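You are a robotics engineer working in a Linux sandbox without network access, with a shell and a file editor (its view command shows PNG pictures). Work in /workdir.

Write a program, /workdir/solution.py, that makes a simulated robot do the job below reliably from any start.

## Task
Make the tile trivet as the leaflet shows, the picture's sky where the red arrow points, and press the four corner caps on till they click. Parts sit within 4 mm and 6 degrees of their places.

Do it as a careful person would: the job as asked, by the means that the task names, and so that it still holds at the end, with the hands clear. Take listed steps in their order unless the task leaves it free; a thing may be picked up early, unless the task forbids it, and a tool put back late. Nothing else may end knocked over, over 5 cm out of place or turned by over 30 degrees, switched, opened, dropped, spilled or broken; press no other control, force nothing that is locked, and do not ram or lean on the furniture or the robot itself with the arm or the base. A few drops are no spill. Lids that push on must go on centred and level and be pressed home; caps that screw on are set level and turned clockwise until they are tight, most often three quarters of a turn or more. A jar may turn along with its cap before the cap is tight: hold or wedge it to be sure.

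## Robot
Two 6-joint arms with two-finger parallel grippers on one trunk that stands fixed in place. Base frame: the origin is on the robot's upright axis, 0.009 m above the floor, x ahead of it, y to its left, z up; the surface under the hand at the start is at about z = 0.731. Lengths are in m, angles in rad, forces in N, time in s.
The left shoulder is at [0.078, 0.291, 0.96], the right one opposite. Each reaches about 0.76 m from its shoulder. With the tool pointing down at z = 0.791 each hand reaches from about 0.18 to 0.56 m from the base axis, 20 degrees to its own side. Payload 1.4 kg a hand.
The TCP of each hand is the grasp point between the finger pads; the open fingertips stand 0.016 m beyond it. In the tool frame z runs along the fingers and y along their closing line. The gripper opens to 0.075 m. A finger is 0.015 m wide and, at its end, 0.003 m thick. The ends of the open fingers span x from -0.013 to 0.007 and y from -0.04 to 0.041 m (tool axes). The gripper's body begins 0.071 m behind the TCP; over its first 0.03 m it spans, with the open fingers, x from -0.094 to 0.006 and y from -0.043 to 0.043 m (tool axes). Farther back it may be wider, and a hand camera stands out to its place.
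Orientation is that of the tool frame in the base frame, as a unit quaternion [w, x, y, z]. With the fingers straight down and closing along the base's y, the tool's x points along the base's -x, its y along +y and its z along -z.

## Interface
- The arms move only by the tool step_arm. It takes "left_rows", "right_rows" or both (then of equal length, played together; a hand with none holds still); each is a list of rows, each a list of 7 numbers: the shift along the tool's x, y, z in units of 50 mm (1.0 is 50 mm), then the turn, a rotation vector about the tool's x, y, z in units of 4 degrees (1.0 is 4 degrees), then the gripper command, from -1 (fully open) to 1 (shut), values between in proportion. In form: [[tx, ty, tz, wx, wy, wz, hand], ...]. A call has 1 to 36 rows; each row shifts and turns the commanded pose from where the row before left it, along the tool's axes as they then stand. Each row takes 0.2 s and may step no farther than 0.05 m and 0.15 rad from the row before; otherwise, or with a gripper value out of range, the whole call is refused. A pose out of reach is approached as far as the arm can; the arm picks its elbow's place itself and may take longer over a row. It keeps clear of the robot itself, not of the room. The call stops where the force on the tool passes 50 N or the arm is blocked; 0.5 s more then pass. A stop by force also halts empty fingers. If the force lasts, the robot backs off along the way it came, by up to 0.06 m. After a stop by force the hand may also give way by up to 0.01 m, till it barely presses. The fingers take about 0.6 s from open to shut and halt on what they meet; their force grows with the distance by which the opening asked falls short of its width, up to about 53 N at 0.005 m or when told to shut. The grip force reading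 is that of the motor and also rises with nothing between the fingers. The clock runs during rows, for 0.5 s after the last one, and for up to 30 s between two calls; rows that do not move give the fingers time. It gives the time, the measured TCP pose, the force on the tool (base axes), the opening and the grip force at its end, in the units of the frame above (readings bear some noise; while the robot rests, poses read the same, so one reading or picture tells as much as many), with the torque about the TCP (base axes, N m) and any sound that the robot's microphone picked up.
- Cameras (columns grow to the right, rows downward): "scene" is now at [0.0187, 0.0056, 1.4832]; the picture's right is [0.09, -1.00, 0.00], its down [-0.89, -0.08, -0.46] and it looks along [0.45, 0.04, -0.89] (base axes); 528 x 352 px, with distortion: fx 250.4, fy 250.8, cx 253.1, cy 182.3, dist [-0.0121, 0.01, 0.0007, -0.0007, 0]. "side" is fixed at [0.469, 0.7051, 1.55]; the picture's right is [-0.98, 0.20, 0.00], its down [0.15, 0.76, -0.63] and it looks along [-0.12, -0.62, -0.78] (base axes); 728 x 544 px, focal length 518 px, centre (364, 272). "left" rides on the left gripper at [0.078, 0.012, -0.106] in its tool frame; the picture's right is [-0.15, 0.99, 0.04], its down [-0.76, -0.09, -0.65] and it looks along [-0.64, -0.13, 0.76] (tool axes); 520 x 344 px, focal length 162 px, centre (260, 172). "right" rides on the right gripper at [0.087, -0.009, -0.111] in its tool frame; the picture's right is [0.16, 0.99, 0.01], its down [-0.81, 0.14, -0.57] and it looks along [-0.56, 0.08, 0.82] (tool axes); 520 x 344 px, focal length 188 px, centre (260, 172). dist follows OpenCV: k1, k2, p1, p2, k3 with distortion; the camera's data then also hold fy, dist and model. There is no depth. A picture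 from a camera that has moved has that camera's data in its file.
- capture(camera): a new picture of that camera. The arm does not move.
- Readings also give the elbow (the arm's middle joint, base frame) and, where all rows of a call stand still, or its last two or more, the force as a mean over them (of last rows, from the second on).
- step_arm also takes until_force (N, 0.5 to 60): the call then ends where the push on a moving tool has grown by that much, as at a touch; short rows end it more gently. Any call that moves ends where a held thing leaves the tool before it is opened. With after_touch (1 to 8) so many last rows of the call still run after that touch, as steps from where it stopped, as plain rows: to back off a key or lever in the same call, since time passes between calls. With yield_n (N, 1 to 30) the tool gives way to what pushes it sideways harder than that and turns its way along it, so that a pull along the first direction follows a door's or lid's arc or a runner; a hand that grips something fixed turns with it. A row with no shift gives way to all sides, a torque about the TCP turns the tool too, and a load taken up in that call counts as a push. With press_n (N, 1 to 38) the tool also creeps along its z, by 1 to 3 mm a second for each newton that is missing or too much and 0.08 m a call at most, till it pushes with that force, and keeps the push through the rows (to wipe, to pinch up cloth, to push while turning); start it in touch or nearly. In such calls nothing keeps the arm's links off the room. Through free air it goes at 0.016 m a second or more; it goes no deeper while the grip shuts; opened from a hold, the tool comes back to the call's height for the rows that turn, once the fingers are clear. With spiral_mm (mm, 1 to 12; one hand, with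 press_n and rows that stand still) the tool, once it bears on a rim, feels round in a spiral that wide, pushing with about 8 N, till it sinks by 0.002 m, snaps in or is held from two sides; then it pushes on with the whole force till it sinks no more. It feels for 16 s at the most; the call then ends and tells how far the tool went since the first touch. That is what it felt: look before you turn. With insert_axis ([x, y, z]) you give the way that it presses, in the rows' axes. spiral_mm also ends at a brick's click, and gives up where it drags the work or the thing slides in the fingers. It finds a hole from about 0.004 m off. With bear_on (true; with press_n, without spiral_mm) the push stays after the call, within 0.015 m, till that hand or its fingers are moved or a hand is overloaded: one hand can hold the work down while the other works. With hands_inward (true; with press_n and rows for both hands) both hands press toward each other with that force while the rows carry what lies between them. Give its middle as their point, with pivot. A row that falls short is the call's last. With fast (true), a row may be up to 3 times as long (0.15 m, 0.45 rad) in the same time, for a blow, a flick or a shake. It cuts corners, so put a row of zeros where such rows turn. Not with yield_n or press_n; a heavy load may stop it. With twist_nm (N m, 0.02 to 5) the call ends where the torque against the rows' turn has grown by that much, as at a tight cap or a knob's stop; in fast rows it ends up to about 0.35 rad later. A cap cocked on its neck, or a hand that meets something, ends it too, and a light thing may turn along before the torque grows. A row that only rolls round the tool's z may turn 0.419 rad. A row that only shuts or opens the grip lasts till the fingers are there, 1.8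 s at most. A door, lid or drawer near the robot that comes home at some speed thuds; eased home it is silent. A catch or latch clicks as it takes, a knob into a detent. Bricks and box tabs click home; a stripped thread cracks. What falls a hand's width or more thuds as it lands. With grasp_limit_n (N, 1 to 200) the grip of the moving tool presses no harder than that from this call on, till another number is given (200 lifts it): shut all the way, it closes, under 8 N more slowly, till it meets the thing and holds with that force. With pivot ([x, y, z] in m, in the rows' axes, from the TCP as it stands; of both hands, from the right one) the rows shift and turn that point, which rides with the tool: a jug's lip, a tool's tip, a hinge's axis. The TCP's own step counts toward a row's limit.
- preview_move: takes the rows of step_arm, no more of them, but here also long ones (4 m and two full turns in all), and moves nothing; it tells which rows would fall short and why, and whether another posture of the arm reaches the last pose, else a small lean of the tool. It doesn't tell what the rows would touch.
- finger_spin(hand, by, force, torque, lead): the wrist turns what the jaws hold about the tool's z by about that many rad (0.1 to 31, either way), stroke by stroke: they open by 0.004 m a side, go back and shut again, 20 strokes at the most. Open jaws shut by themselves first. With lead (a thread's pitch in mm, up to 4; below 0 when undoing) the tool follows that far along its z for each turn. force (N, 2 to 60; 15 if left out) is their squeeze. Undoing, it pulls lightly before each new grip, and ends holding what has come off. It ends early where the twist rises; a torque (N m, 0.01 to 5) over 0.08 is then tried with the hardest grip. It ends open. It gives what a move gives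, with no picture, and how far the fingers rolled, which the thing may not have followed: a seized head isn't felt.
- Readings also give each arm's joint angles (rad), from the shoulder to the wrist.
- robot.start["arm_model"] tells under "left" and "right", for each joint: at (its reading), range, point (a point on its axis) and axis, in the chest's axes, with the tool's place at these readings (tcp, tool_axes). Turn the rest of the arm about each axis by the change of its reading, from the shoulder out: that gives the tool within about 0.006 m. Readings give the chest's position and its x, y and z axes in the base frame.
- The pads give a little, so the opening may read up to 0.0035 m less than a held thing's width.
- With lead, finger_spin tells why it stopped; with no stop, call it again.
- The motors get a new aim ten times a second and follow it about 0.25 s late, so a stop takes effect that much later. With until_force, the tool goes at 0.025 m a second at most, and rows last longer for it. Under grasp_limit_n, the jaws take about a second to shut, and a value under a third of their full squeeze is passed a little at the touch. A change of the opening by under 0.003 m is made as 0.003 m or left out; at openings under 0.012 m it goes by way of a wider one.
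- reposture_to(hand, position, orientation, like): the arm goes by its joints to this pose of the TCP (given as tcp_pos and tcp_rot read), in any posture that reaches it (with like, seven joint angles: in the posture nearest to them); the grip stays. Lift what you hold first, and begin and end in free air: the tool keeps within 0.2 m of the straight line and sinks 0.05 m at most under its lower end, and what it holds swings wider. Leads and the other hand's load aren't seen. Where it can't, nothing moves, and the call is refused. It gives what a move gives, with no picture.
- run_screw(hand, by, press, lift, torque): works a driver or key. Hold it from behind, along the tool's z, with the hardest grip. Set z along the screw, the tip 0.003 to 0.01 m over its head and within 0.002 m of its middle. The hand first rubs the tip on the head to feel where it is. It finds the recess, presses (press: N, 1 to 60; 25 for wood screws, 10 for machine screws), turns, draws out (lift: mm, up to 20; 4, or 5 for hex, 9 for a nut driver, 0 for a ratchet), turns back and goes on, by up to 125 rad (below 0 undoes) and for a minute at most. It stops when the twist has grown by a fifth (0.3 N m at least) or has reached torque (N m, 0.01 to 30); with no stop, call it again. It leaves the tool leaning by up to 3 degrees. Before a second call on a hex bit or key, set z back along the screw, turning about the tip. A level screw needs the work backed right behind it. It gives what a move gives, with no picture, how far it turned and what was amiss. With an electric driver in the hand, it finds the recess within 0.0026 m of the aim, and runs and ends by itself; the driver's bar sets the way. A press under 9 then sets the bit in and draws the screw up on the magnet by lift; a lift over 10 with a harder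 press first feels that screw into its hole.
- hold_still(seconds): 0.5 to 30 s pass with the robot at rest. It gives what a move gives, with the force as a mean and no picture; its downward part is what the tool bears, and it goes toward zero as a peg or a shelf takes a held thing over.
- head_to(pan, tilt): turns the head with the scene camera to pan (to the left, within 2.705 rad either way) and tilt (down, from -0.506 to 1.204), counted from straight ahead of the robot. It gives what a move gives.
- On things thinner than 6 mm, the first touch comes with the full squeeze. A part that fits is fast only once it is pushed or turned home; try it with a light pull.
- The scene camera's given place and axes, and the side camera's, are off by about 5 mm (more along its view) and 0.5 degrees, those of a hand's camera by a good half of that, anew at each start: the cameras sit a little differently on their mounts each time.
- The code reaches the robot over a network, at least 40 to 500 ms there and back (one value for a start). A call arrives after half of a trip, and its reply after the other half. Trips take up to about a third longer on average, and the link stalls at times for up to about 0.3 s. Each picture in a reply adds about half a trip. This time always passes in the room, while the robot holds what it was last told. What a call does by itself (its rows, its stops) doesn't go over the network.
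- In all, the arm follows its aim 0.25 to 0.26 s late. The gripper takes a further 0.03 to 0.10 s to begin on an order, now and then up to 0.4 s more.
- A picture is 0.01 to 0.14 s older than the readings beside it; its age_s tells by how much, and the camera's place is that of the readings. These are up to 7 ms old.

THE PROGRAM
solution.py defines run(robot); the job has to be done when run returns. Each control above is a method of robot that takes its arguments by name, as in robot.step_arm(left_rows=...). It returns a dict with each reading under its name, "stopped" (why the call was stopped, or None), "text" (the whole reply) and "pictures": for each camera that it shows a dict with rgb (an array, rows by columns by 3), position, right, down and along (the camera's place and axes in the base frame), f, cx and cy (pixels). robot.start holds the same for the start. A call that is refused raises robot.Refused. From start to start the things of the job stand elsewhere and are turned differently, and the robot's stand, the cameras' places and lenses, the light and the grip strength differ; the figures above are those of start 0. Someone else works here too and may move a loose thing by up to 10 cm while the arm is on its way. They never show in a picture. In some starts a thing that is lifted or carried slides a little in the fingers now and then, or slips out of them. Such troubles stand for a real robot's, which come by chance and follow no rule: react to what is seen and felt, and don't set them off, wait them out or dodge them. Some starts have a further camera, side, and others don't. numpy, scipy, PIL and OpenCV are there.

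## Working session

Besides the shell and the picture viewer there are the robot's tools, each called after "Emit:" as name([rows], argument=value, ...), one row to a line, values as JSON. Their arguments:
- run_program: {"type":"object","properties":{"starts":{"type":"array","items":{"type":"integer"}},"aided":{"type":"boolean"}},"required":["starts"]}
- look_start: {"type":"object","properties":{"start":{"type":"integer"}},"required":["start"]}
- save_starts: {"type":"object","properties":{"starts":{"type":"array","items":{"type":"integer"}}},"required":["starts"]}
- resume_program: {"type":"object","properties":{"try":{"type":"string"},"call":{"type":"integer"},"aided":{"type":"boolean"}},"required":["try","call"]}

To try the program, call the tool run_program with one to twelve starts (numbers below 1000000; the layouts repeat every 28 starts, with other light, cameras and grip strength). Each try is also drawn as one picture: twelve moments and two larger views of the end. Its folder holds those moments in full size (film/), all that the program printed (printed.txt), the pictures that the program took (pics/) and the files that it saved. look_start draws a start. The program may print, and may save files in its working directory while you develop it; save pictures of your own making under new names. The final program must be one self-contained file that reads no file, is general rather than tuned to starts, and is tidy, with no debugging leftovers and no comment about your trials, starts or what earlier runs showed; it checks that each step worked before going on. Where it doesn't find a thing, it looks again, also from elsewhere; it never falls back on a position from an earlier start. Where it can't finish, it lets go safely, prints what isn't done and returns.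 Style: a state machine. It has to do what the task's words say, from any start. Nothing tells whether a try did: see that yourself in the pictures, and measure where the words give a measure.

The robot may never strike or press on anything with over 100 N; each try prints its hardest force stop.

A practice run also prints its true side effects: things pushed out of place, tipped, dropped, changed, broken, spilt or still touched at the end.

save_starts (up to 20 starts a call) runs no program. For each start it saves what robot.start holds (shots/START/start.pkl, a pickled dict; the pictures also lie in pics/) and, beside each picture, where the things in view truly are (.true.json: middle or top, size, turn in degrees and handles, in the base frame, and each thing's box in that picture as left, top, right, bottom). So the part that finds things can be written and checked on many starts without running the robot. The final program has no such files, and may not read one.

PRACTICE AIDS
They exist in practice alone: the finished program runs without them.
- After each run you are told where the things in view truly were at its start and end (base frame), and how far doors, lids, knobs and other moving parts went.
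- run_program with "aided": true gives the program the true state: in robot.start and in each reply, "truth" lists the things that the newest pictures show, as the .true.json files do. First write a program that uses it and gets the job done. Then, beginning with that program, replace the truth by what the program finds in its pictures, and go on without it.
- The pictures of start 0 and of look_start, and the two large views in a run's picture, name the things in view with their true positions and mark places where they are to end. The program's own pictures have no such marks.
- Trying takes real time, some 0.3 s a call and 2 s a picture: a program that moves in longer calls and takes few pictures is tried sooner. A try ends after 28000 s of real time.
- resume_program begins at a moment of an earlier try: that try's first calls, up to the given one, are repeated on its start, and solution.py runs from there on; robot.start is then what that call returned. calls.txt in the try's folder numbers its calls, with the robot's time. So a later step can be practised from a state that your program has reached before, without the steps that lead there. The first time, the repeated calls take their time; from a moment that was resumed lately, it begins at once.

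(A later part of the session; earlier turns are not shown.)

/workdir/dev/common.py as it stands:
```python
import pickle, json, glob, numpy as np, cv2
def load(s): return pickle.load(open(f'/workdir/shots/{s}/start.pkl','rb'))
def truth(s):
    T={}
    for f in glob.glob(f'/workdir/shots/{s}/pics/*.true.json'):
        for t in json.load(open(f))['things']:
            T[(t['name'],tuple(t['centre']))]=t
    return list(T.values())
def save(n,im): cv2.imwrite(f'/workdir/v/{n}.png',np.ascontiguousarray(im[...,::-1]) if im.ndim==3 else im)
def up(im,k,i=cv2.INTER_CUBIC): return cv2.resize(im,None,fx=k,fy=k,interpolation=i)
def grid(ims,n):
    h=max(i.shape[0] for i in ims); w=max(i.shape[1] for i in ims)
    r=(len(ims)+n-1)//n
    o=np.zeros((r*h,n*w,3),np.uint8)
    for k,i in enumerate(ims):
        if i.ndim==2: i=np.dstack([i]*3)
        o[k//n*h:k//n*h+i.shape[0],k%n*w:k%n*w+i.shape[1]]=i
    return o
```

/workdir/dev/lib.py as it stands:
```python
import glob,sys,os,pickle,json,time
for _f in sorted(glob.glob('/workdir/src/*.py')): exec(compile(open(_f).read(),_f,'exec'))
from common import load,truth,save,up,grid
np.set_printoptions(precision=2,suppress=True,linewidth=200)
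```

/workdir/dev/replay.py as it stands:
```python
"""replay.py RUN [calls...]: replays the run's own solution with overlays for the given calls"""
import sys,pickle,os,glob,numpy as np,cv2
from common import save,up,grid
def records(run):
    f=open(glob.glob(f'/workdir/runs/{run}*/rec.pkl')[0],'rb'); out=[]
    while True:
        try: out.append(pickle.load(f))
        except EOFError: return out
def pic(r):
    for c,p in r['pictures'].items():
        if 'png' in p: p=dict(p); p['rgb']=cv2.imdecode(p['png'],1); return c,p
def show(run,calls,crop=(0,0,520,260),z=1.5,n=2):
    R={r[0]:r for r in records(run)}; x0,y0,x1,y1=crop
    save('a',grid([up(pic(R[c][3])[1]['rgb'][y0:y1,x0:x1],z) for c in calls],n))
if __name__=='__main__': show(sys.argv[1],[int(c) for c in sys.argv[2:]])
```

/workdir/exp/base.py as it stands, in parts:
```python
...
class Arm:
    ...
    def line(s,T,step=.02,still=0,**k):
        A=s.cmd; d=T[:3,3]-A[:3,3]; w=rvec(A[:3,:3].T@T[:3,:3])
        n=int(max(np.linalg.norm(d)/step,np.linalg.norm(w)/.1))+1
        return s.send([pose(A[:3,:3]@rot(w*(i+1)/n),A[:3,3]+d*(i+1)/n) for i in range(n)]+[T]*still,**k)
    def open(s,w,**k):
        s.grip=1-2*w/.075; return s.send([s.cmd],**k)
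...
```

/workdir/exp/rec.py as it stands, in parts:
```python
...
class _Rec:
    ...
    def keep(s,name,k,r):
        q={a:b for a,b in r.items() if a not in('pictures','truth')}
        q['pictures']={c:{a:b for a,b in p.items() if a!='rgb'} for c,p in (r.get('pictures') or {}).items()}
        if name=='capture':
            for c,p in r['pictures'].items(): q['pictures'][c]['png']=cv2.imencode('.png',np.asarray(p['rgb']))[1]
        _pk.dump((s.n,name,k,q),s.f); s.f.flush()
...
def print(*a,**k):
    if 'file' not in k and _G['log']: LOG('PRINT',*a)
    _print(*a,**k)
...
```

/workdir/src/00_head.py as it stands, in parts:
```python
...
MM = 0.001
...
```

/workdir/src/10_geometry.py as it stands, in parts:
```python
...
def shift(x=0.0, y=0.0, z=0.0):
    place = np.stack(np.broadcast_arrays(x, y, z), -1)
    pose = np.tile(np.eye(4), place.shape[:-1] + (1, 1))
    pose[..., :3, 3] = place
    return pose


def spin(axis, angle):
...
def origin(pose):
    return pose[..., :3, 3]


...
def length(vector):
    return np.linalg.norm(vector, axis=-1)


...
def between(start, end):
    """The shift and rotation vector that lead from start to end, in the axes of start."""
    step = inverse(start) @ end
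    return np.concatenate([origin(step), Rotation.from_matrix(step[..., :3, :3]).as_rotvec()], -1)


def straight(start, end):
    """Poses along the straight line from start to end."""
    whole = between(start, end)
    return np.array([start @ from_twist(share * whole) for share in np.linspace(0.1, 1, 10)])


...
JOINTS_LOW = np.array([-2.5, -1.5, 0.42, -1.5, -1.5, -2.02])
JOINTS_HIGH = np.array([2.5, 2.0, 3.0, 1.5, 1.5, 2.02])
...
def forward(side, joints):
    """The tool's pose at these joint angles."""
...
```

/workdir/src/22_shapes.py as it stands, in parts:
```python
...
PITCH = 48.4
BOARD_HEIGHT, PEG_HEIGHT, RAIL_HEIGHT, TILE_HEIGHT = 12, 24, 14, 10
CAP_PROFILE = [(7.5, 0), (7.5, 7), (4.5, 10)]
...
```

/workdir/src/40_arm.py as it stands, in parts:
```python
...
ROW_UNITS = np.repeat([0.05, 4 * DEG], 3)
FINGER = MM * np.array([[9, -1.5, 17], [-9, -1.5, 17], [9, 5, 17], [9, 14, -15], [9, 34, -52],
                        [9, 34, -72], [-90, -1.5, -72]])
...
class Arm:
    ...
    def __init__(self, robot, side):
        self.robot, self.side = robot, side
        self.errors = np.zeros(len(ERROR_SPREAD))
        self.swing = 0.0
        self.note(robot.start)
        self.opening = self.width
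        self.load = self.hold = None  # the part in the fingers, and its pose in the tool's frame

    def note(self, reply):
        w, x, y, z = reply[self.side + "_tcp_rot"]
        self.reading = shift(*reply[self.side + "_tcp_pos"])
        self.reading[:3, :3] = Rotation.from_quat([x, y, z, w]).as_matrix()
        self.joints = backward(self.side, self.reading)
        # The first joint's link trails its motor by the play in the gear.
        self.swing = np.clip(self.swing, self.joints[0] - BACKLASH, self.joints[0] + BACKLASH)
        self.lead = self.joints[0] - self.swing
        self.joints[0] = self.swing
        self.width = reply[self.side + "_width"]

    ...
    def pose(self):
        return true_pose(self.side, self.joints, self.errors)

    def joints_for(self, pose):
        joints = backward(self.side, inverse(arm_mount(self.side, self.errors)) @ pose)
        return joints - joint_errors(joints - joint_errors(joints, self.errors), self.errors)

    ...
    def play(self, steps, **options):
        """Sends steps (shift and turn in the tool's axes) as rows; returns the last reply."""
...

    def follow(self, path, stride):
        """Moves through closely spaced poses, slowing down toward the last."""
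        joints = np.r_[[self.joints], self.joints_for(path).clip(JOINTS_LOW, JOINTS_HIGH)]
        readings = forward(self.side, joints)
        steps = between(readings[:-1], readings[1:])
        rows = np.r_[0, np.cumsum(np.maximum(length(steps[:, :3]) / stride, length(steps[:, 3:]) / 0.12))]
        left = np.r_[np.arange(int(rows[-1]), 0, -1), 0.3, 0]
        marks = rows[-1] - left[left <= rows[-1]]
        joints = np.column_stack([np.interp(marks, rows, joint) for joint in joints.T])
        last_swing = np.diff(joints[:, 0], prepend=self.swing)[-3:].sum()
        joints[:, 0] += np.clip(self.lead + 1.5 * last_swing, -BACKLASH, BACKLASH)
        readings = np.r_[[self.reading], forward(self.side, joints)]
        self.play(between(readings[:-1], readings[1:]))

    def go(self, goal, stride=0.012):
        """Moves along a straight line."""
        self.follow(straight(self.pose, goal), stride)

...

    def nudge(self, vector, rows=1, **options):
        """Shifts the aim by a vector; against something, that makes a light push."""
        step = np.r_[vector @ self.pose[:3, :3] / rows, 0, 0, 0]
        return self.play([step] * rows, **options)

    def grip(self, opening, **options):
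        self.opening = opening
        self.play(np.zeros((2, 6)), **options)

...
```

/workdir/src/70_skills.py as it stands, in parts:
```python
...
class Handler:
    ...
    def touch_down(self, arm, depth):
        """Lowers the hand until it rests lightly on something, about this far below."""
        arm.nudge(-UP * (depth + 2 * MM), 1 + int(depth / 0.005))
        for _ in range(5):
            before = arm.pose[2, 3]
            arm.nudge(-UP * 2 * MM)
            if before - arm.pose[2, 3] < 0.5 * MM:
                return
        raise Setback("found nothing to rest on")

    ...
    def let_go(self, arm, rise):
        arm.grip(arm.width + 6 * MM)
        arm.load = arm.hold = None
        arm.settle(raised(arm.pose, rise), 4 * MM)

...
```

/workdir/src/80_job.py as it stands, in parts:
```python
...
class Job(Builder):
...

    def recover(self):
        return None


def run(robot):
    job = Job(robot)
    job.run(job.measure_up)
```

View /workdir/v/a.png

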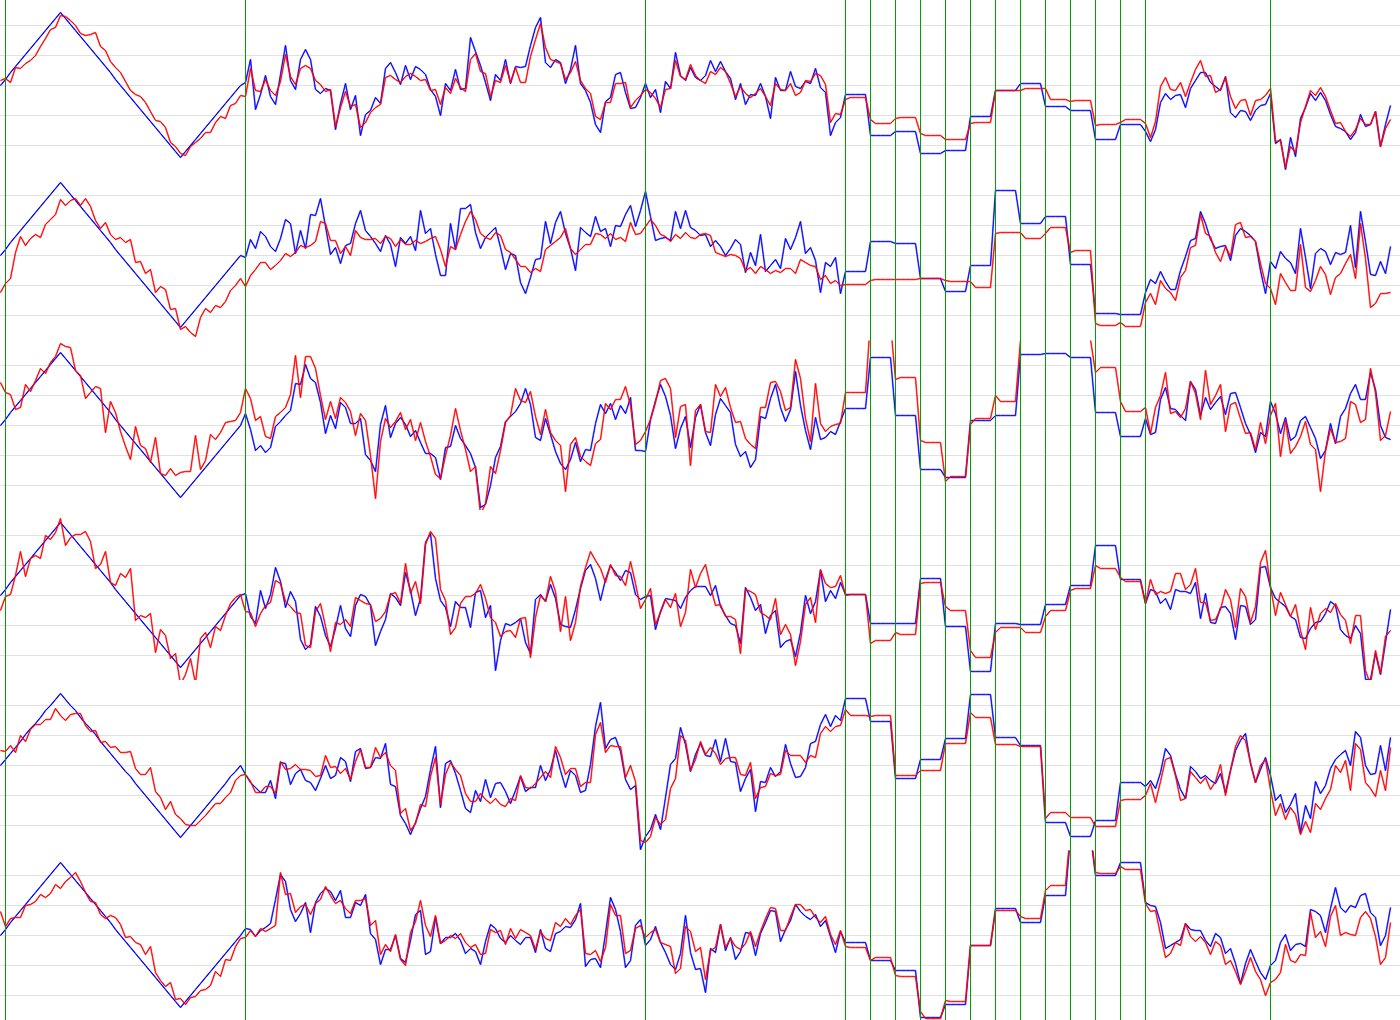

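```bash
cd /workdir/dev && cat > j2.py <<'E'
from lib import *
np.set_printoptions(precision=2,suppress=True,linewidth=200)
q0,out=pickle.load(open('/workdir/runs/013_start15/d.pkl','rb'))
C=forward('left',np.array([o[1][-1] for o in out])); Q=forward('left',np.array([o[2] for o in out])); T=np.array([o[0] for o in out])
P0=forward('left',q0); Rr=spin(Z,-q0[0])
def f(P):
    P=Rr@P; P0r=Rr@P0
    return np.c_[(origin(P)-origin(P0r))*1000, Rotation.from_matrix(P[:,:3,:3]@P0r[:3,:3].T).as_rotvec()*1000]
c,q=f(C),f(Q)
ims=[]
for j in range(6):
    im=np.full((170,1400,3),255,np.uint8); k=20 if j<3 else 5
    for y in range(-80,81,20): cv2.line(im,(0,85-y),(1400,85-y),(225,225,225) if y else (0,0,0))
    for A,col in (np.diff(c,axis=0,prepend=c[:1])/4,(0,0,255)),(q-c,(255,0,0)):
        cv2.polylines(im,[np.int32(np.c_[np.arange(len(A))*5,85-k*A[:,j]])],False,col,1,cv2.LINE_AA)
    for i in range(1,len(T)):
        if T[i]!=T[i-1] and T[i]!='wait': cv2.line(im,(i*5,0),(i*5,170),(0,160,0))
    ims.append(im)
save('a',grid(ims,1))
for t in 'ramp one three step wait dither side'.split():
    e=(q-c)[T==t]; print(t,e.mean(0),e.std(0))
from replay import records
R=records('011')
for r in R[60:64]:
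    print(r[0],r[1],{k:v for k,v in r[3].items() if k.startswith('right')})
E
python j2.py
```

```text
ramp [-0.63  0.27  0.29  0.56  1.07 -0.01] [1.2  1.82 2.15 4.06 7.13 6.08]
one [-0.43 -0.28  0.62  0.21  0.36  0.23] [1.   1.28 1.99 3.26 5.44 3.88]
three [-0.99 -0.25  0.53 -0.95  1.52  1.15] [1.07 1.05 1.87 3.58 5.33 3.42]
step [-1.34  0.84  0.3  -1.34  1.4   2.55] [1.16 1.69 2.3  3.34 6.46 3.84]
wait [-1.29  0.74  0.39 -1.48  1.06  2.18] [0.99 1.57 2.33 3.87 5.94 3.38]
dither [-0.69  1.06  0.5  -0.83  2.01  0.11] [0.56 0.78 0.91 1.82 2.24 2.03]
side [  2.08  -0.52   4.05  -4.37 -10.55  -6.03] [0.92 0.62 0.84 2.03 4.16 2.6 ]
60 step_arm {'right_tcp_pos': [0.1994, -0.5602, 0.9744], 'right_tcp_rot': [-0.003, 0.523, 0.852, 0.002], 'right_contact_force': [0.9, -0.8, 0.0], 'right_wrist_torque': [-0.02, 0.04, 0.04], 'right_width': 0.0199, 'right_grip_force': 0.0, 'right_joint angles': [-1.082, 0.262, 0.0, 1.552, 1.335, 1.571, 0.021], 'right_elbow': [0.1021, -0.378, 1.2151], "right joints allow a turn about the tool's z of": [2.094, -2.094]}
61 capture {}
62 step_arm {'right_tcp_pos': [0.1993, -0.5602, 0.9743], 'right_tcp_rot': [-0.004, 0.523, 0.852, 0.002], 'right_contact_force': [0.3, -0.9, -0.4], 'right_wrist_torque': [-0.02, -0.03, -0.01], 'right_width': 0.0199, 'right_grip_force': 0.1, 'right_joint angles': [-1.08, 0.264, 0.0, 1.55, 1.335, 1.573, 0.019], 'right_elbow': [0.1021, -0.378, 1.2151]}
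63 capture {}
```

View /workdir/v/a.png

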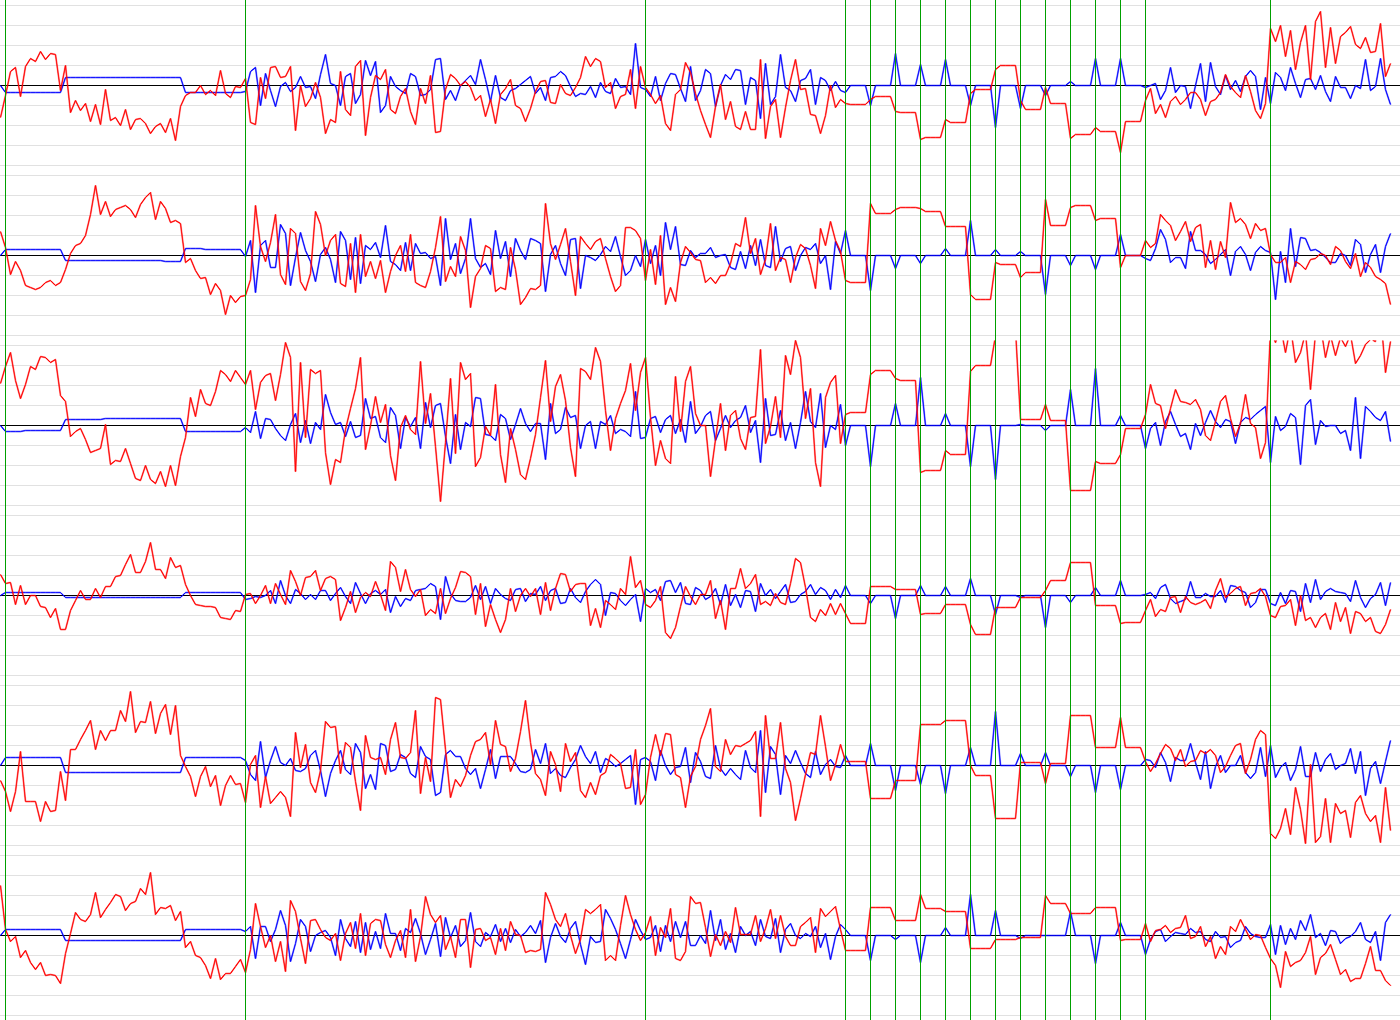

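```bash
cd /workdir/dev && cat > j3.py <<'E'
from lib import *
np.set_printoptions(precision=2,suppress=True,linewidth=200)
q0,out=pickle.load(open('/workdir/runs/013_start15/d.pkl','rb'))
T=np.array([o[0] for o in out]); Cq=np.array([o[1][-1] for o in out]); Q=forward('left',np.array([o[2] for o in out]))
Rr=spin(Z,-q0[0])
def res(E):
    P=forward('left',Cq+E); d=between(Q,P); R=(Rr@Q)[:,:3,:3]
    return np.c_[np.einsum('nij,nj->ni',R,d[:,:3]),np.einsum('nij,nj->ni',R,d[:,3:])]*1000
def sim(p,mode):
    b=np.abs(p[:6])*1e-3; o=p[6:12]*1e-3; g=p[12:18]; e=np.zeros(6); prev=out[0][1][0]; E=[]
    for t,rows,*_ in out:
        for r in rows:
            d=r-prev; prev=r
            if mode=='stop': e=np.clip(e-d,-b,b)
            if mode=='stopg': e=np.clip(e-d*g,-b,b)
            if mode=='dahl': tgt=-np.sign(d)*b; e=tgt+(e-tgt)*np.exp(-np.abs(d)*g/b)
        E.append(e+o)
    return np.array(E)
use=np.isin(T,['ramp','one','three','step'])
W=np.array([1,1,1,.15,.15,.15])
for mode in 'stop','stopg','dahl':
    p=np.r_[[3,6,4,4,3,3],np.zeros(6),np.ones(6)*.7]
    s=least_squares(lambda p:(res(sim(p,mode))*W)[use].ravel(),p,loss='soft_l1'); r=res(sim(s.x,mode))
    print(mode,s.x)
    for t in 'ramp one three step wait dither side'.split(): print('  ',t,r[T==t].mean(0),r[T==t].std(0),np.diff(r,axis=0,prepend=r[:1])[T==t].std(0))
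r=res(0*Cq)
for t in 'ramp one three step wait dither side'.split(): print('  none',t,np.diff(r,axis=0,prepend=r[:1])[T==t].std(0))
E
python j3.py
```

```text
stop [ 3.16  5.81  0.92  1.18  3.46  2.   -0.13 -2.84  2.89  0.62  0.01  0.59  0.7   0.7   0.7   0.7   0.7   0.7 ]
   ramp [-0.03 -0.25  0.26 -0.41 -0.34  0.67] [0.78 0.64 0.85 2.65 3.46 2.34] [0.92 0.69 0.86 2.11 4.74 2.69]
   one [-0.15  0.24  0.2   0.05 -0.23  0.02] [0.77 0.68 1.06 2.5  3.16 2.51] [0.88 0.79 1.17 2.87 3.81 3.28]
   three [ 0.12  0.14 -0.67 -0.01  0.7  -0.39] [0.72 0.88 0.91 2.34 3.11 2.81] [0.89 0.9  1.15 2.39 3.54 3.39]
   step [ 0.51 -0.67 -0.3   1.49  0.57 -1.62] [0.59 0.43 0.94 2.24 2.73 2.38] [0.62 0.61 0.99 2.13 3.43 3.8 ]
   wait [ 0.46 -0.57 -0.39  1.63  0.91 -1.25] [0.44 0.56 1.   2.35 2.57 2.17] [0.26 0.23 0.23 0.49 1.08 0.47]
   dither [ 0.01 -0.95 -0.23  1.33 -1.44 -0.45] [0.55 0.77 0.91 1.83 2.23 2.03] [0.62 1.03 0.96 2.16 2.45 2.44]
   side [-1.27 -1.49 -0.86  0.99  3.26  1.  ] [0.92 0.62 0.84 2.03 4.16 2.61] [1.56 0.6  1.51 3.04 7.41 3.12]
stopg [  3.14   5.23  -1.38  16.33   3.35   2.11  -0.19  -2.82   2.82 -14.48   0.1    0.59   0.53   0.79   1.26   0.05   0.71   0.76]
   ramp [ 0.03 -0.16  0.26 -0.24 -0.55  0.85] [0.64 0.62 0.76 2.53 3.41 2.2 ] [0.91 0.63 0.84 2.17 4.68 2.73]
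   one [-0.13  0.16  0.22 -0.07 -0.3  -0.08] [0.79 0.57 0.98 2.42 3.23 2.42] [0.96 0.66 1.19 2.77 4.27 3.37]
   three [ 0.08  0.06 -0.69 -0.02  0.9  -0.54] [0.73 0.7  0.88 2.19 3.17 2.41] [0.91 0.64 1.13 2.29 3.71 2.86]
   step [ 0.58 -0.68 -0.18  1.71  0.29 -1.69] [0.63 0.58 0.85 2.22 2.88 2.85] [0.64 0.73 0.95 2.49 3.64 3.6 ]
   wait [ 0.52 -0.57 -0.27  1.85  0.63 -1.32] [0.45 0.38 0.98 2.34 2.56 2.55] [0.26 0.23 0.23 0.49 1.08 0.47]
   dither [-0.3  -0.97 -0.01  1.8  -0.59  0.22] [0.58 0.77 0.91 1.83 2.34 2.03] [0.64 1.03 0.97 2.16 2.24 2.49]
   side [-1.32 -1.48 -0.98  1.22  3.87  0.86] [0.95 0.62 0.84 2.03 4.18 2.61] [1.57 0.6  1.53 3.04 7.49 3.15]
dahl [ 3.74  6.88  0.85 -1.13  4.15  2.42 -0.25 -2.75  2.92  0.56 -0.07  0.59  0.58  0.71  1.37  2.65  0.62  0.61]
   ramp [-0.01 -0.14  0.26 -0.2  -0.4   0.97] [0.71 0.57 0.78 2.22 3.36 1.99] [0.93 0.61 0.83 2.13 4.8  2.61]
   one [-0.19  0.18  0.08 -0.13  0.04 -0.08] [0.78 0.6  1.11 2.45 3.35 2.24] [0.88 0.61 1.18 2.84 3.77 3.11]
   three [ 0.19  0.07 -0.49  0.04  0.23 -0.57] [0.75 0.67 0.97 2.23 3.26 2.43] [0.92 0.66 1.19 2.3  3.68 2.88]
   step [ 0.56 -0.75 -0.17  1.72  0.27 -1.87] [0.52 0.47 0.83 2.07 2.6  2.67] [0.61 0.65 0.99 2.35 3.54 3.35]
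   wait [ 0.5  -0.64 -0.27  1.86  0.61 -1.49] [0.46 0.4  1.02 2.12 2.95 2.43] [0.26 0.23 0.23 0.49 1.08 0.47]
   dither [ 0.04 -1.24 -0.18  0.65 -1.58 -0.25] [0.55 0.77 0.91 1.83 2.24 2.03] [0.63 1.02 0.99 2.15 2.53 2.48]
   side [-1.23 -1.87 -0.72  0.36  2.92 -0.11] [0.91 0.62 0.84 2.03 4.16 2.62] [1.55 0.61 1.5  3.04 7.38 3.17]
  none ramp [0.89 0.7  0.87 2.28 4.6  3.15]
  none one [1.25 1.58 2.26 3.93 6.31 5.11]
  none three [1.33 1.35 2.26 3.75 6.54 4.62]
  none step [1.1  2.13 2.64 4.38 7.46 5.02]
  none wait [0.26 0.23 0.23 0.49 1.08 0.47]
  none dither [0.66 1.03 0.91 2.19 2.32 2.52]
  none side [1.68 0.62 1.8  3.15 8.03 3.1 ]
```

```bash
cd /workdir/dev && cat >> j2.py <<'E'
J=np.array([o[2]-q0 for o in out])*1000
for i in range(1,49): print(i,(c[i]-c[i-1])[:3],(q[i]-q[i-1]),(J[i]-J[i-1]).round(0),out[i][3],round(out[i][4]-out[i-1][4],2))
E
python j2.py | tail -48
```

```text
1 [-1.49  1.15 -1.23] [-0.37  0.35 -0.4   0.1   3.9  -4.54] [ 0.  3. -3.  5. -0. -5.] [-0.6, 0.9, 0.2] 0.8
2 [-1.5   1.14 -1.22] [-0.32 -0.23 -0.5   1.85  2.05  1.68] [-1.  2. -0.  1.  2.  3.] [-1.7, 2.3, -0.2] 0.7
3 [-1.5   1.14 -1.21] [-1.29  1.78 -2.6  -2.46 10.13  5.19] [ 5.  9. -5.  6. -2.  0.] [2.5, -2.1, 0.5] 0.8
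4 [-1.51  1.13 -1.2 ] [-2.97  0.69 -2.1   5.64 14.14 -0.14] [-1.  5.  1.  8.  6.  0.] [-1.6, 0.9, 1.2] 0.8
5 [-1.52  1.12 -1.19] [-0.01  0.36 -0.5  -2.11 -3.87  5.57] [ 2. -3.  8. -8. -2.  4.] [1.6, -2.1, -0.6] 0.8
6 [-1.52  1.12 -1.18] [-1.12  1.04 -0.3   3.75  6.11  1.66] [ 1.  2. -2.  6.  4.  0.] [0.7, -0.9, 1.0] 0.8
7 [-1.53  1.11 -1.17] [-1.7   0.99 -1.3   1.74  6.14  2.69] [2. 1. 4. 1. 2. 1.] [-0.7, -0.9, 0.5] 0.8
8 [-1.53  1.1  -1.16] [-1.02  1.24 -0.5  -0.26  2.17  5.48] [ 3. -1.  4. -1. -0.  2.] [-0.5, 0.1, 0.2] 0.7
9 [-1.54  1.1  -1.15] [-1.94  1.32 -1.2   1.65 10.06  1.47] [ 2.  4. -2.  8.  2. -1.] [-0.2, 1.1, 0.1] 0.8
10 [-1.54  1.09 -1.14] [-1.24  1.2  -1.4  -0.3   4.11  4.33] [ 3.  1.  4. -1. -0.  1.] [0.7, -0.8, -0.3] 0.8
11 [-1.55  1.09 -1.13] [-1.59  0.83 -1.    3.72  6.24  3.87] [1. 2. 2. 2. 4. 3.] [-1.2, 0.6, 0.6] 0.8
12 [-1.56  1.08 -1.12] [-3.38  1.26 -2.9  -2.46 14.01  2.29] [ 4.  5.  4.  4. -2. -1.] [-3.0, 1.8, 0.1] 1.0
13 [ 1.56 -1.08  1.12] [  2.79  -0.45   0.8   -1.79 -12.01   1.92] [-0. -2. -1. -9. -2.  2.] [2.2, -1.9, 0.1] 0.8
14 [ 1.55 -1.09  1.13] [-0.77 -0.31 -0.6   1.9   4.05 -0.03] [-1.  2. -0.  2.  2.  1.] [-0.4, -0.2, 0.3] 0.8
15 [ 1.54 -1.09  1.14] [ 2.11 -0.7   1.4   0.15 -6.    0.17] [-2.  0. -7.  1.  0.  2.] [-0.3, 0.3, -0.6] 0.8
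16 [ 1.54 -1.1   1.15] [ 1.06 -0.96  1.3   0.31 -4.16 -5.42] [-3. -2. -2.  0.  0. -3.] [-0.4, -0.2, -0.6] 0.8
17 [ 1.53 -1.1   1.16] [ 1.89 -0.73  0.6  -3.7  -4.21 -4.49] [-1.  2. -7.  1. -4. -4.] [1.0, 0.3, -0.9] 0.8
18 [ 1.53 -1.11  1.17] [ 0.64 -0.03  0.5  -1.79 -4.13 -2.74] [ 0. -3.  2. -3. -2. -3.] [-0.5, -0.5, -0.8] 0.8
19 [ 1.52 -1.12  1.18] [  2.35   0.34   1.3    0.3  -11.99   0.33] [ 1. -5.  2. -9.  0. -0.] [-2.5, 0.8, -0.6] 0.8
20 [ 1.52 -1.12  1.19] [ 0.51 -2.59  1.3  -3.54 -2.31 -8.97] [-5. -3. -1.  1. -4. -4.] [0.6, 0.2, -0.6] 0.7
21 [ 1.51 -1.13  1.2 ] [ 3.29 -0.46  2.4   0.31 -8.08 -2.55] [ -1.   2. -14.   4.   0.  -1.] [0.0, 0.7, 0.0] 0.8
22 [ 1.5  -1.14  1.21] [-0.09 -1.92 -0.8  -1.79 -4.14 -2.74] [ -4.  -4.  10. -10.  -2.   1.] [-1.7, 1.2, 0.3] 0.8
23 [ 1.5  -1.14  1.22] [ 1.67 -0.77  1.4   0.26 -6.09 -2.6 ] [-2. -1. -4. -1.  0. -1.] [0.3, 0.9, -0.2] 0.8
24 [ 1.49 -1.15  1.23] [ 1.12 -1.04  1.2  -1.75 -2.15 -4.45] [-2.  1. -6.  4. -2. -2.] [2.2, -0.6, 0.1] 0.8
25 [ 1.48 -1.15  1.24] [ 2.26 -1.08  1.9   0.51 -8.18 -6.97] [-3. -2. -5. -1.  0. -4.] [3.1, -2.3, 0.4] 1.0
26 [ 1.48 -1.16  1.25] [ 0.5  -1.37  0.5   0.1  -0.1  -2.78] [-3.  1. -4.  3.  0.  0.] [0.6, 0.7, 0.7] 0.8
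27 [ 1.47 -1.17  1.26] [  1.97  -1.54   0.5   -5.53 -14.33  -3.76] [ -1.  -8.  11. -17.  -6.  -2.] [-2.1, 1.4, -0.1] 1.0
28 [ 1.46 -1.17  1.27] [ 1.49 -0.53  1.2  -1.79 -4.03 -1.61] [-1.  0. -6.  2. -2. -1.] [-0.4, -0.1, -0.2] 0.8
29 [ 1.46 -1.18  1.28] [ 1.22 -0.84  2.    0.36 -6.19 -5.39] [-2. -4. -1. -1.  0. -3.] [2.5, -1.3, -0.2] 0.7
30 [ 1.45 -1.18  1.29] [ 0.92 -0.94  0.6   2.05 -1.95  0.14] [-3.  1. -5.  1.  2.  3.] [-0.7, 0.3, 0.3] 0.8
31 [ 1.44 -1.19  1.3 ] [  1.81  -2.51   1.1   -7.17 -12.57 -12.75] [ -3.  -8.   8. -13.  -8.  -9.] [2.3, -2.0, -0.4] 0.8
32 [ 1.44 -1.2   1.31] [ 1.59 -0.33  1.9  -1.85 -2.15 -2.81] [ -0.   2. -12.   8.  -2.  -2.] [-0.1, 0.0, 0.1] 0.8
33 [ 1.43 -1.2   1.32] [ 0.97 -1.52  0.6  -3.68 -4.17 -4.46] [-2. -1. -1. -2. -4. -2.] [0.5, 0.0, 0.0] 0.8
34 [ 1.42 -1.21  1.33] [  2.13  -1.92   2.4    2.4  -12.17  -3.51] [-5. -7.  2. -8.  3.  1.] [0.4, -1.0, -0.4] 0.8
35 [ 1.42 -1.21  1.34] [ 0.32 -1.13  0.3  -3.69 -0.28 -7.36] [-1.  0. -2.  2. -4. -6.] [-2.1, 2.9, 0.3] 0.7
36 [ 1.41 -1.22  1.35] [  3.08  -1.36   2.8   -1.49 -16.11  -2.4 ] [ -2.  -7.   1. -10.  -1.   0.] [1.5, -1.5, -0.3] 0.8
37 [-1.41  1.22 -1.35] [-0.83 -0.72 -0.4  -2.    3.82 -2.99] [-1.  1.  0.  3. -2. -2.] [-1.5, 1.5, 0.2] 0.8
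38 [-1.42  1.21 -1.34] [-1.27  1.42  0.7  -0.3   4.21  5.46] [ 3. -2.  0.  6. -0.  2.] [1.4, -1.6, -0.3] 0.8
39 [-1.42  1.21 -1.33] [-1.41  0.59 -2.3  -0.16  1.96  1.57] [ 1. -1. 12. -9. -0.  0.] [0.9, 0.2, 0.4] 0.8
40 [-1.43  1.2  -1.32] [-1.09  0.82  0.    1.65 10.28  3.73] [  1.   6. -11.  15.   2.   2.] [-1.2, 0.1, -0.2] 0.8
41 [-1.44  1.2  -1.31] [-1.88  1.23 -2.    1.69  8.13  2.63] [2. 3. 3. 2. 2. 0.] [-2.0, 2.2, 0.1] 0.7
42 [-1.44  1.19 -1.3 ] [-1.23  0.34 -1.4   1.84  2.02  1.65] [ 0. -1.  9. -5.  2.  1.] [1.0, -1.0, 0.5] 0.8
43 [-1.45  1.18 -1.29] [-1.73  1.71 -0.6   1.49  8.35  8.2 ] [ 3.  2. -2.  7.  2.  5.] [-1.5, 0.8, 0.8] 0.8
44 [-1.46  1.18 -1.28] [-0.23  0.82 -0.2   0.    0.    0.  ] [ 2. -1.  2. -1. -0. -2.] [2.3, -1.8, -0.3] 1.0
45 [-1.46  1.17 -1.27] [-2.58 -0.01 -1.5   1.54 10.24  5.36] [-0.  2.  3.  5.  2.  6.] [-1.5, 0.3, 0.1] 0.8
46 [-1.47  1.17 -1.26] [-1.66  2.13 -1.6   1.59  8.12  4.27] [ 4.  4.  0.  4.  2. -0.] [-1.0, 1.4, 0.5] 0.8
47 [-1.48  1.16 -1.25] [-0.95  0.8  -0.7   3.69  4.3   5.61] [1. 2. 0. 2. 4. 5.] [-0.5, -0.4, 0.3] 0.8
48 [-1.48  1.15 -1.24] [-1.55  1.47 -1.6   1.64  6.24  5.47] [3. 2. 3. 1. 2. 3.] [-1.1, 0.0, 0.9] 0.8
```

```bash
cd /workdir && python - <<'E'
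import re
def sub(f,a,b):
    s=open(f).read(); assert s.count(a)==1,(f,a,s.count(a)); open(f,'w').write(s.replace(a,b))
f='src/40_arm.py'
s=open(f).read()
a=s.index('    def follow(self'); b=s.index('    def go(self')
s=s[:a]+'''    def drive(self, joints, **options):
        """Sends a row for each set of joint angles, aiming ahead by the motion that gets lost."""
        aims = [self.joints + self.lead]
        for before, after in zip([self.joints, *joints], joints):
            self.lead = np.clip(self.lead + 1.5 * (after - before), -LOST_MOTION, LOST_MOTION)
            aims.append(after + self.lead)
        aims = forward(self.side, np.array(aims))
        return self.play(between(aims[:-1], aims[1:]), **options)

    def follow(self, path, stride, **options):
        """Moves through closely spaced poses, slowing down toward the last."""
        joints = np.r_[[self.joints], self.joints_for(path).clip(JOINTS_LOW, JOINTS_HIGH)]
        poses = forward(self.side, joints)
        steps = between(poses[:-1], poses[1:])
        rows = np.r_[0, np.cumsum(np.maximum(length(steps[:, :3]) / stride, length(steps[:, 3:]) / 0.11))]
        left = np.r_[np.arange(int(rows[-1]), 0, -1), 0.3, 0]
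        marks = rows[-1] - left[left <= rows[-1]]
        return self.drive(np.column_stack([np.interp(marks, rows, joint) for joint in joints.T]), **options)

'''+s[b:]
a=s.index('    def nudge(self'); b=s.index('    def grip(self')
s=s[:a]+'''    def nudge(self, vector, stride=0.005, **options):
        """Shifts the aim by a vector; against something, that makes a light push."""
        return self.follow(straight(self.pose, shift(*vector) @ self.pose), stride, **options)

'''+s[b:]
s=s.replace('''        self.lead = self.joints[0] - self.swing
''','').replace("        self.swing = 0.0\n","        self.swing, self.lead = 0.0, np.zeros(6)\n")
s=s.replace("FINGER = MM","LOST_MOTION = np.array([0.0052, 0.0055, 0.001, 0.001, 0.0033, 0.002])  # to friction and play\nFINGER = MM",1)
open(f,'w').write(s)
sub('src/22_shapes.py','= 12, 24, 14, 10','= 14, 22, 14, 10')
sub('src/70_skills.py','(depth + 2 * MM), 1 + int(depth / 0.005))','(depth + 2 * MM))')
f='src/75_build.py'
s=open(f).read()
s=re.sub(r'(arm\.nudge\(.*), [345]\)',r'\1)',s)
open(f,'w').write(s)
sub('src/80_job.py','''    def recover(self):
        return None
''','''    def recover(self):
        for arm in self.arms:
            if arm.pose[2, 3] < self.table.height + 0.15:
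                self.let_go(arm, 0.04)
        return self.survey
''')
sub('exp/rec.py',"q={a:b for a,b in r.items() if a not in('pictures','truth')}","q={a:b for a,b in r.items() if a not in('pictures',)}")
E
cat > dev/sub.py <<'E'
def sub(f,a,b):
    import glob
    f=glob.glob('/workdir/src/%s*.py'%f)[0] if f[0].isdigit() else f
    s=open(f).read(); assert s.count(a)==1,(f,a,s.count(a)); open(f,'w').write(s.replace(a,b))
def span(f,a,b,new):
    import glob
    f=glob.glob('/workdir/src/%s*.py'%f)[0] if f[0].isdigit() else f
    s=open(f).read(); assert s.count(a)==1,(f,a,s.count(a)); i=s.index(a); j=s.index(b,i+1) if b else len(s); open(f,'w').write(s[:i]+new+s[j:])
E
python build.py rec
```

```text
(no output)
```

Emit:
run_program(starts=[15,21], aided=true)

```text
start 15: the program ran to its end; ended at 301 s after 205 calls; force stops 0; side effects: the hand isn't clear of tv long1; picture: runs/014_start15/film.png
truly, at the start (base frame, m): trivet board middle [0.407, -0.103, 0.762], turned -104.0 degrees; short rail middle [0.206, -0.053, 0.75], turned 75.0 degrees; long rail middle [0.317, 0.242, 0.75], turned 86.0 degrees; short rail middle [0.265, -0.014, 0.75], turned -100.0 degrees; long rail middle [0.429, -0.62, 0.75], turned 49.0 degrees; sun tile middle [0.517, 0.069, 0.748], turned 79.0 degrees; cloud tile middle [0.428, 0.25, 0.748], turned -122.0 degrees; balloon tile middle [0.544, -0.175, 0.748], turned 67.0 degrees; birds tile middle [0.446, 0.16, 0.748], turned -118.0 degrees; peak tile middle [0.18, -0.285, 0.748], turned 75.0 degrees; ridge tile middle [0.323, -0.506, 0.748], turned -96.0 degrees; basket tile middle [0.439, -0.386, 0.748], turned -132.0 degrees; house tile middle [0.302, -0.372, 0.748], turned -147.0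 degrees; swan tile middle [0.425, 0.078, 0.748], turned -43.0 degrees; boat tile middle [0.62, 0.145, 0.748], turned 178.0 degrees; fir tile middle [0.491, -0.301, 0.748], turned 60.0 degrees
truly, at the end (base frame, m): trivet board middle [0.407, -0.103, 0.762], turned -104.0 degrees; short rail middle [0.379, -0.213, 0.765], turned -14.0 degrees; long rail middle [0.317, 0.242, 0.75], turned 86.0 degrees; short rail middle [0.434, 0.006, 0.765], turned -14.0 degrees; long rail middle [0.429, -0.62, 0.75], turned 49.0 degrees; sun tile middle [0.517, 0.069, 0.748], turned 79.0 degrees; cloud tile middle [0.428, 0.25, 0.748], turned -122.0 degrees; balloon tile middle [0.544, -0.175, 0.748], turned 67.0 degrees; birds tile middle [0.446, 0.16, 0.748], turned -118.0 degrees; peak tile middle [0.18, -0.285, 0.748], turned 75.0 degrees; ridge tile middle [0.323, -0.506, 0.748], turned -96.0 degrees; basket tile middle [0.439, -0.386, 0.748], turned -132.0 degrees; house tile middle [0.302, -0.372, 0.748], turned -147.0 degrees; swan tile middle [0.425, 0.078, 0.748], turned -43.0 degrees; boat tile middle [0.62, 0.145, 0.748], turned 178.0 degrees; fir tile middle [0.491, -0.301, 0.748], turned 60.0 degrees
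short rail [ 0.2 -0.2 -0.7  0.   0.  -0.1] 0.94
short rail [-0.3 -0.8 -0.7  0.   0.   0. ] 0.88
Setback: the long rail is not where it was seen
Setback: the long rail is not where it was seen
Setback: the long rail is not where it was seen
Setback: the long rail is not where it was seen
Setback: the long rail is not where it was seen
Setback: the long rail is not where it was seen
Setback: the long rail is not where it was seen
Setback: the long rail is not where it was seen

start 21: the program ran to its end; ended at 376 s after 269 calls; force stops 0; side effects: none; picture: runs/014_start21/film.png
truly, at the start (base frame, m): trivet board middle [0.463, 0.075, 0.76], turned -91.0 degrees; short rail middle [0.378, 0.373, 0.749], turned -93.0 degrees; long rail middle [0.25, 0.076, 0.749], turned -92.0 degrees; short rail middle [0.343, -0.194, 0.749], turned -95.0 degrees; long rail middle [0.294, -0.009, 0.749], turned -94.0 degrees; sun tile middle [0.42, -0.132, 0.747], turned 84.0 degrees; cloud tile middle [0.306, 0.275, 0.747], turned 152.0 degrees; balloon tile middle [0.571, -0.242, 0.747], turned -99.0 degrees; birds tile middle [0.645, 0.305, 0.747], turned 24.0 degrees; peak tile middle [0.546, 0.353, 0.747], turned 96.0 degrees; ridge tile middle [0.588, -0.144, 0.747], turned -11.0 degrees; basket tile middle [0.519, -0.339, 0.747], turned -25.0 degrees; house tile middle [0.462, 0.299, 0.747], turned 100.0 degrees; swan tile middle [0.474, -0.232, 0.747], turned 6.0 degrees; boat tile middle [0.438, 0.368, 0.747], turned 88.0 degrees; fir tile middle [0.502, 0.44, 0.747], turned -78.0 degrees
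truly, at the end (base frame, m): trivet board middle [0.463, 0.075, 0.76], turned -91.0 degrees; short rail middle [0.465, 0.188, 0.764], turned 179.0 degrees; long rail middle [0.25, 0.076, 0.749], turned -92.0 degrees; short rail middle [0.469, 0.159, 0.767], turned 1.0 degrees; long rail middle [0.294, -0.009, 0.749], turned -94.0 degrees; sun tile middle [0.42, -0.132, 0.747], turned 84.0 degrees; cloud tile middle [0.306, 0.275, 0.747], turned 152.0 degrees; balloon tile middle [0.571, -0.242, 0.747], turned -99.0 degrees; birds tile middle [0.645, 0.305, 0.747], turned 24.0 degrees; peak tile middle [0.546, 0.353, 0.747], turned 96.0 degrees; ridge tile middle [0.588, -0.144, 0.747], turned -11.0 degrees; basket tile middle [0.519, -0.339, 0.747], turned -25.0 degrees; house tile middle [0.462, 0.299, 0.747], turned 100.0 degrees; swan tile middle [0.474, -0.232, 0.747], turned 6.0 degrees; boat tile middle [0.438, 0.368, 0.747], turned 88.0 degrees; fir tile middle [0.502, 0.44, 0.747], turned -78.0 degrees
Setback: the rail does not go onto its pegs
Setback: the rail does not go onto its pegs
short rail [ 1.2  0.5 -1.4 -0.   0.1 -0.1] 0.78
Setback: no short rail in sight
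Setback: no short rail in sight
Setback: no short rail in sight
Setback: no short rail in sight
Setback: no short rail in sight
Setback: no short rail in sight
Setback: no short rail in sight
Setback: no short rail in sight
```

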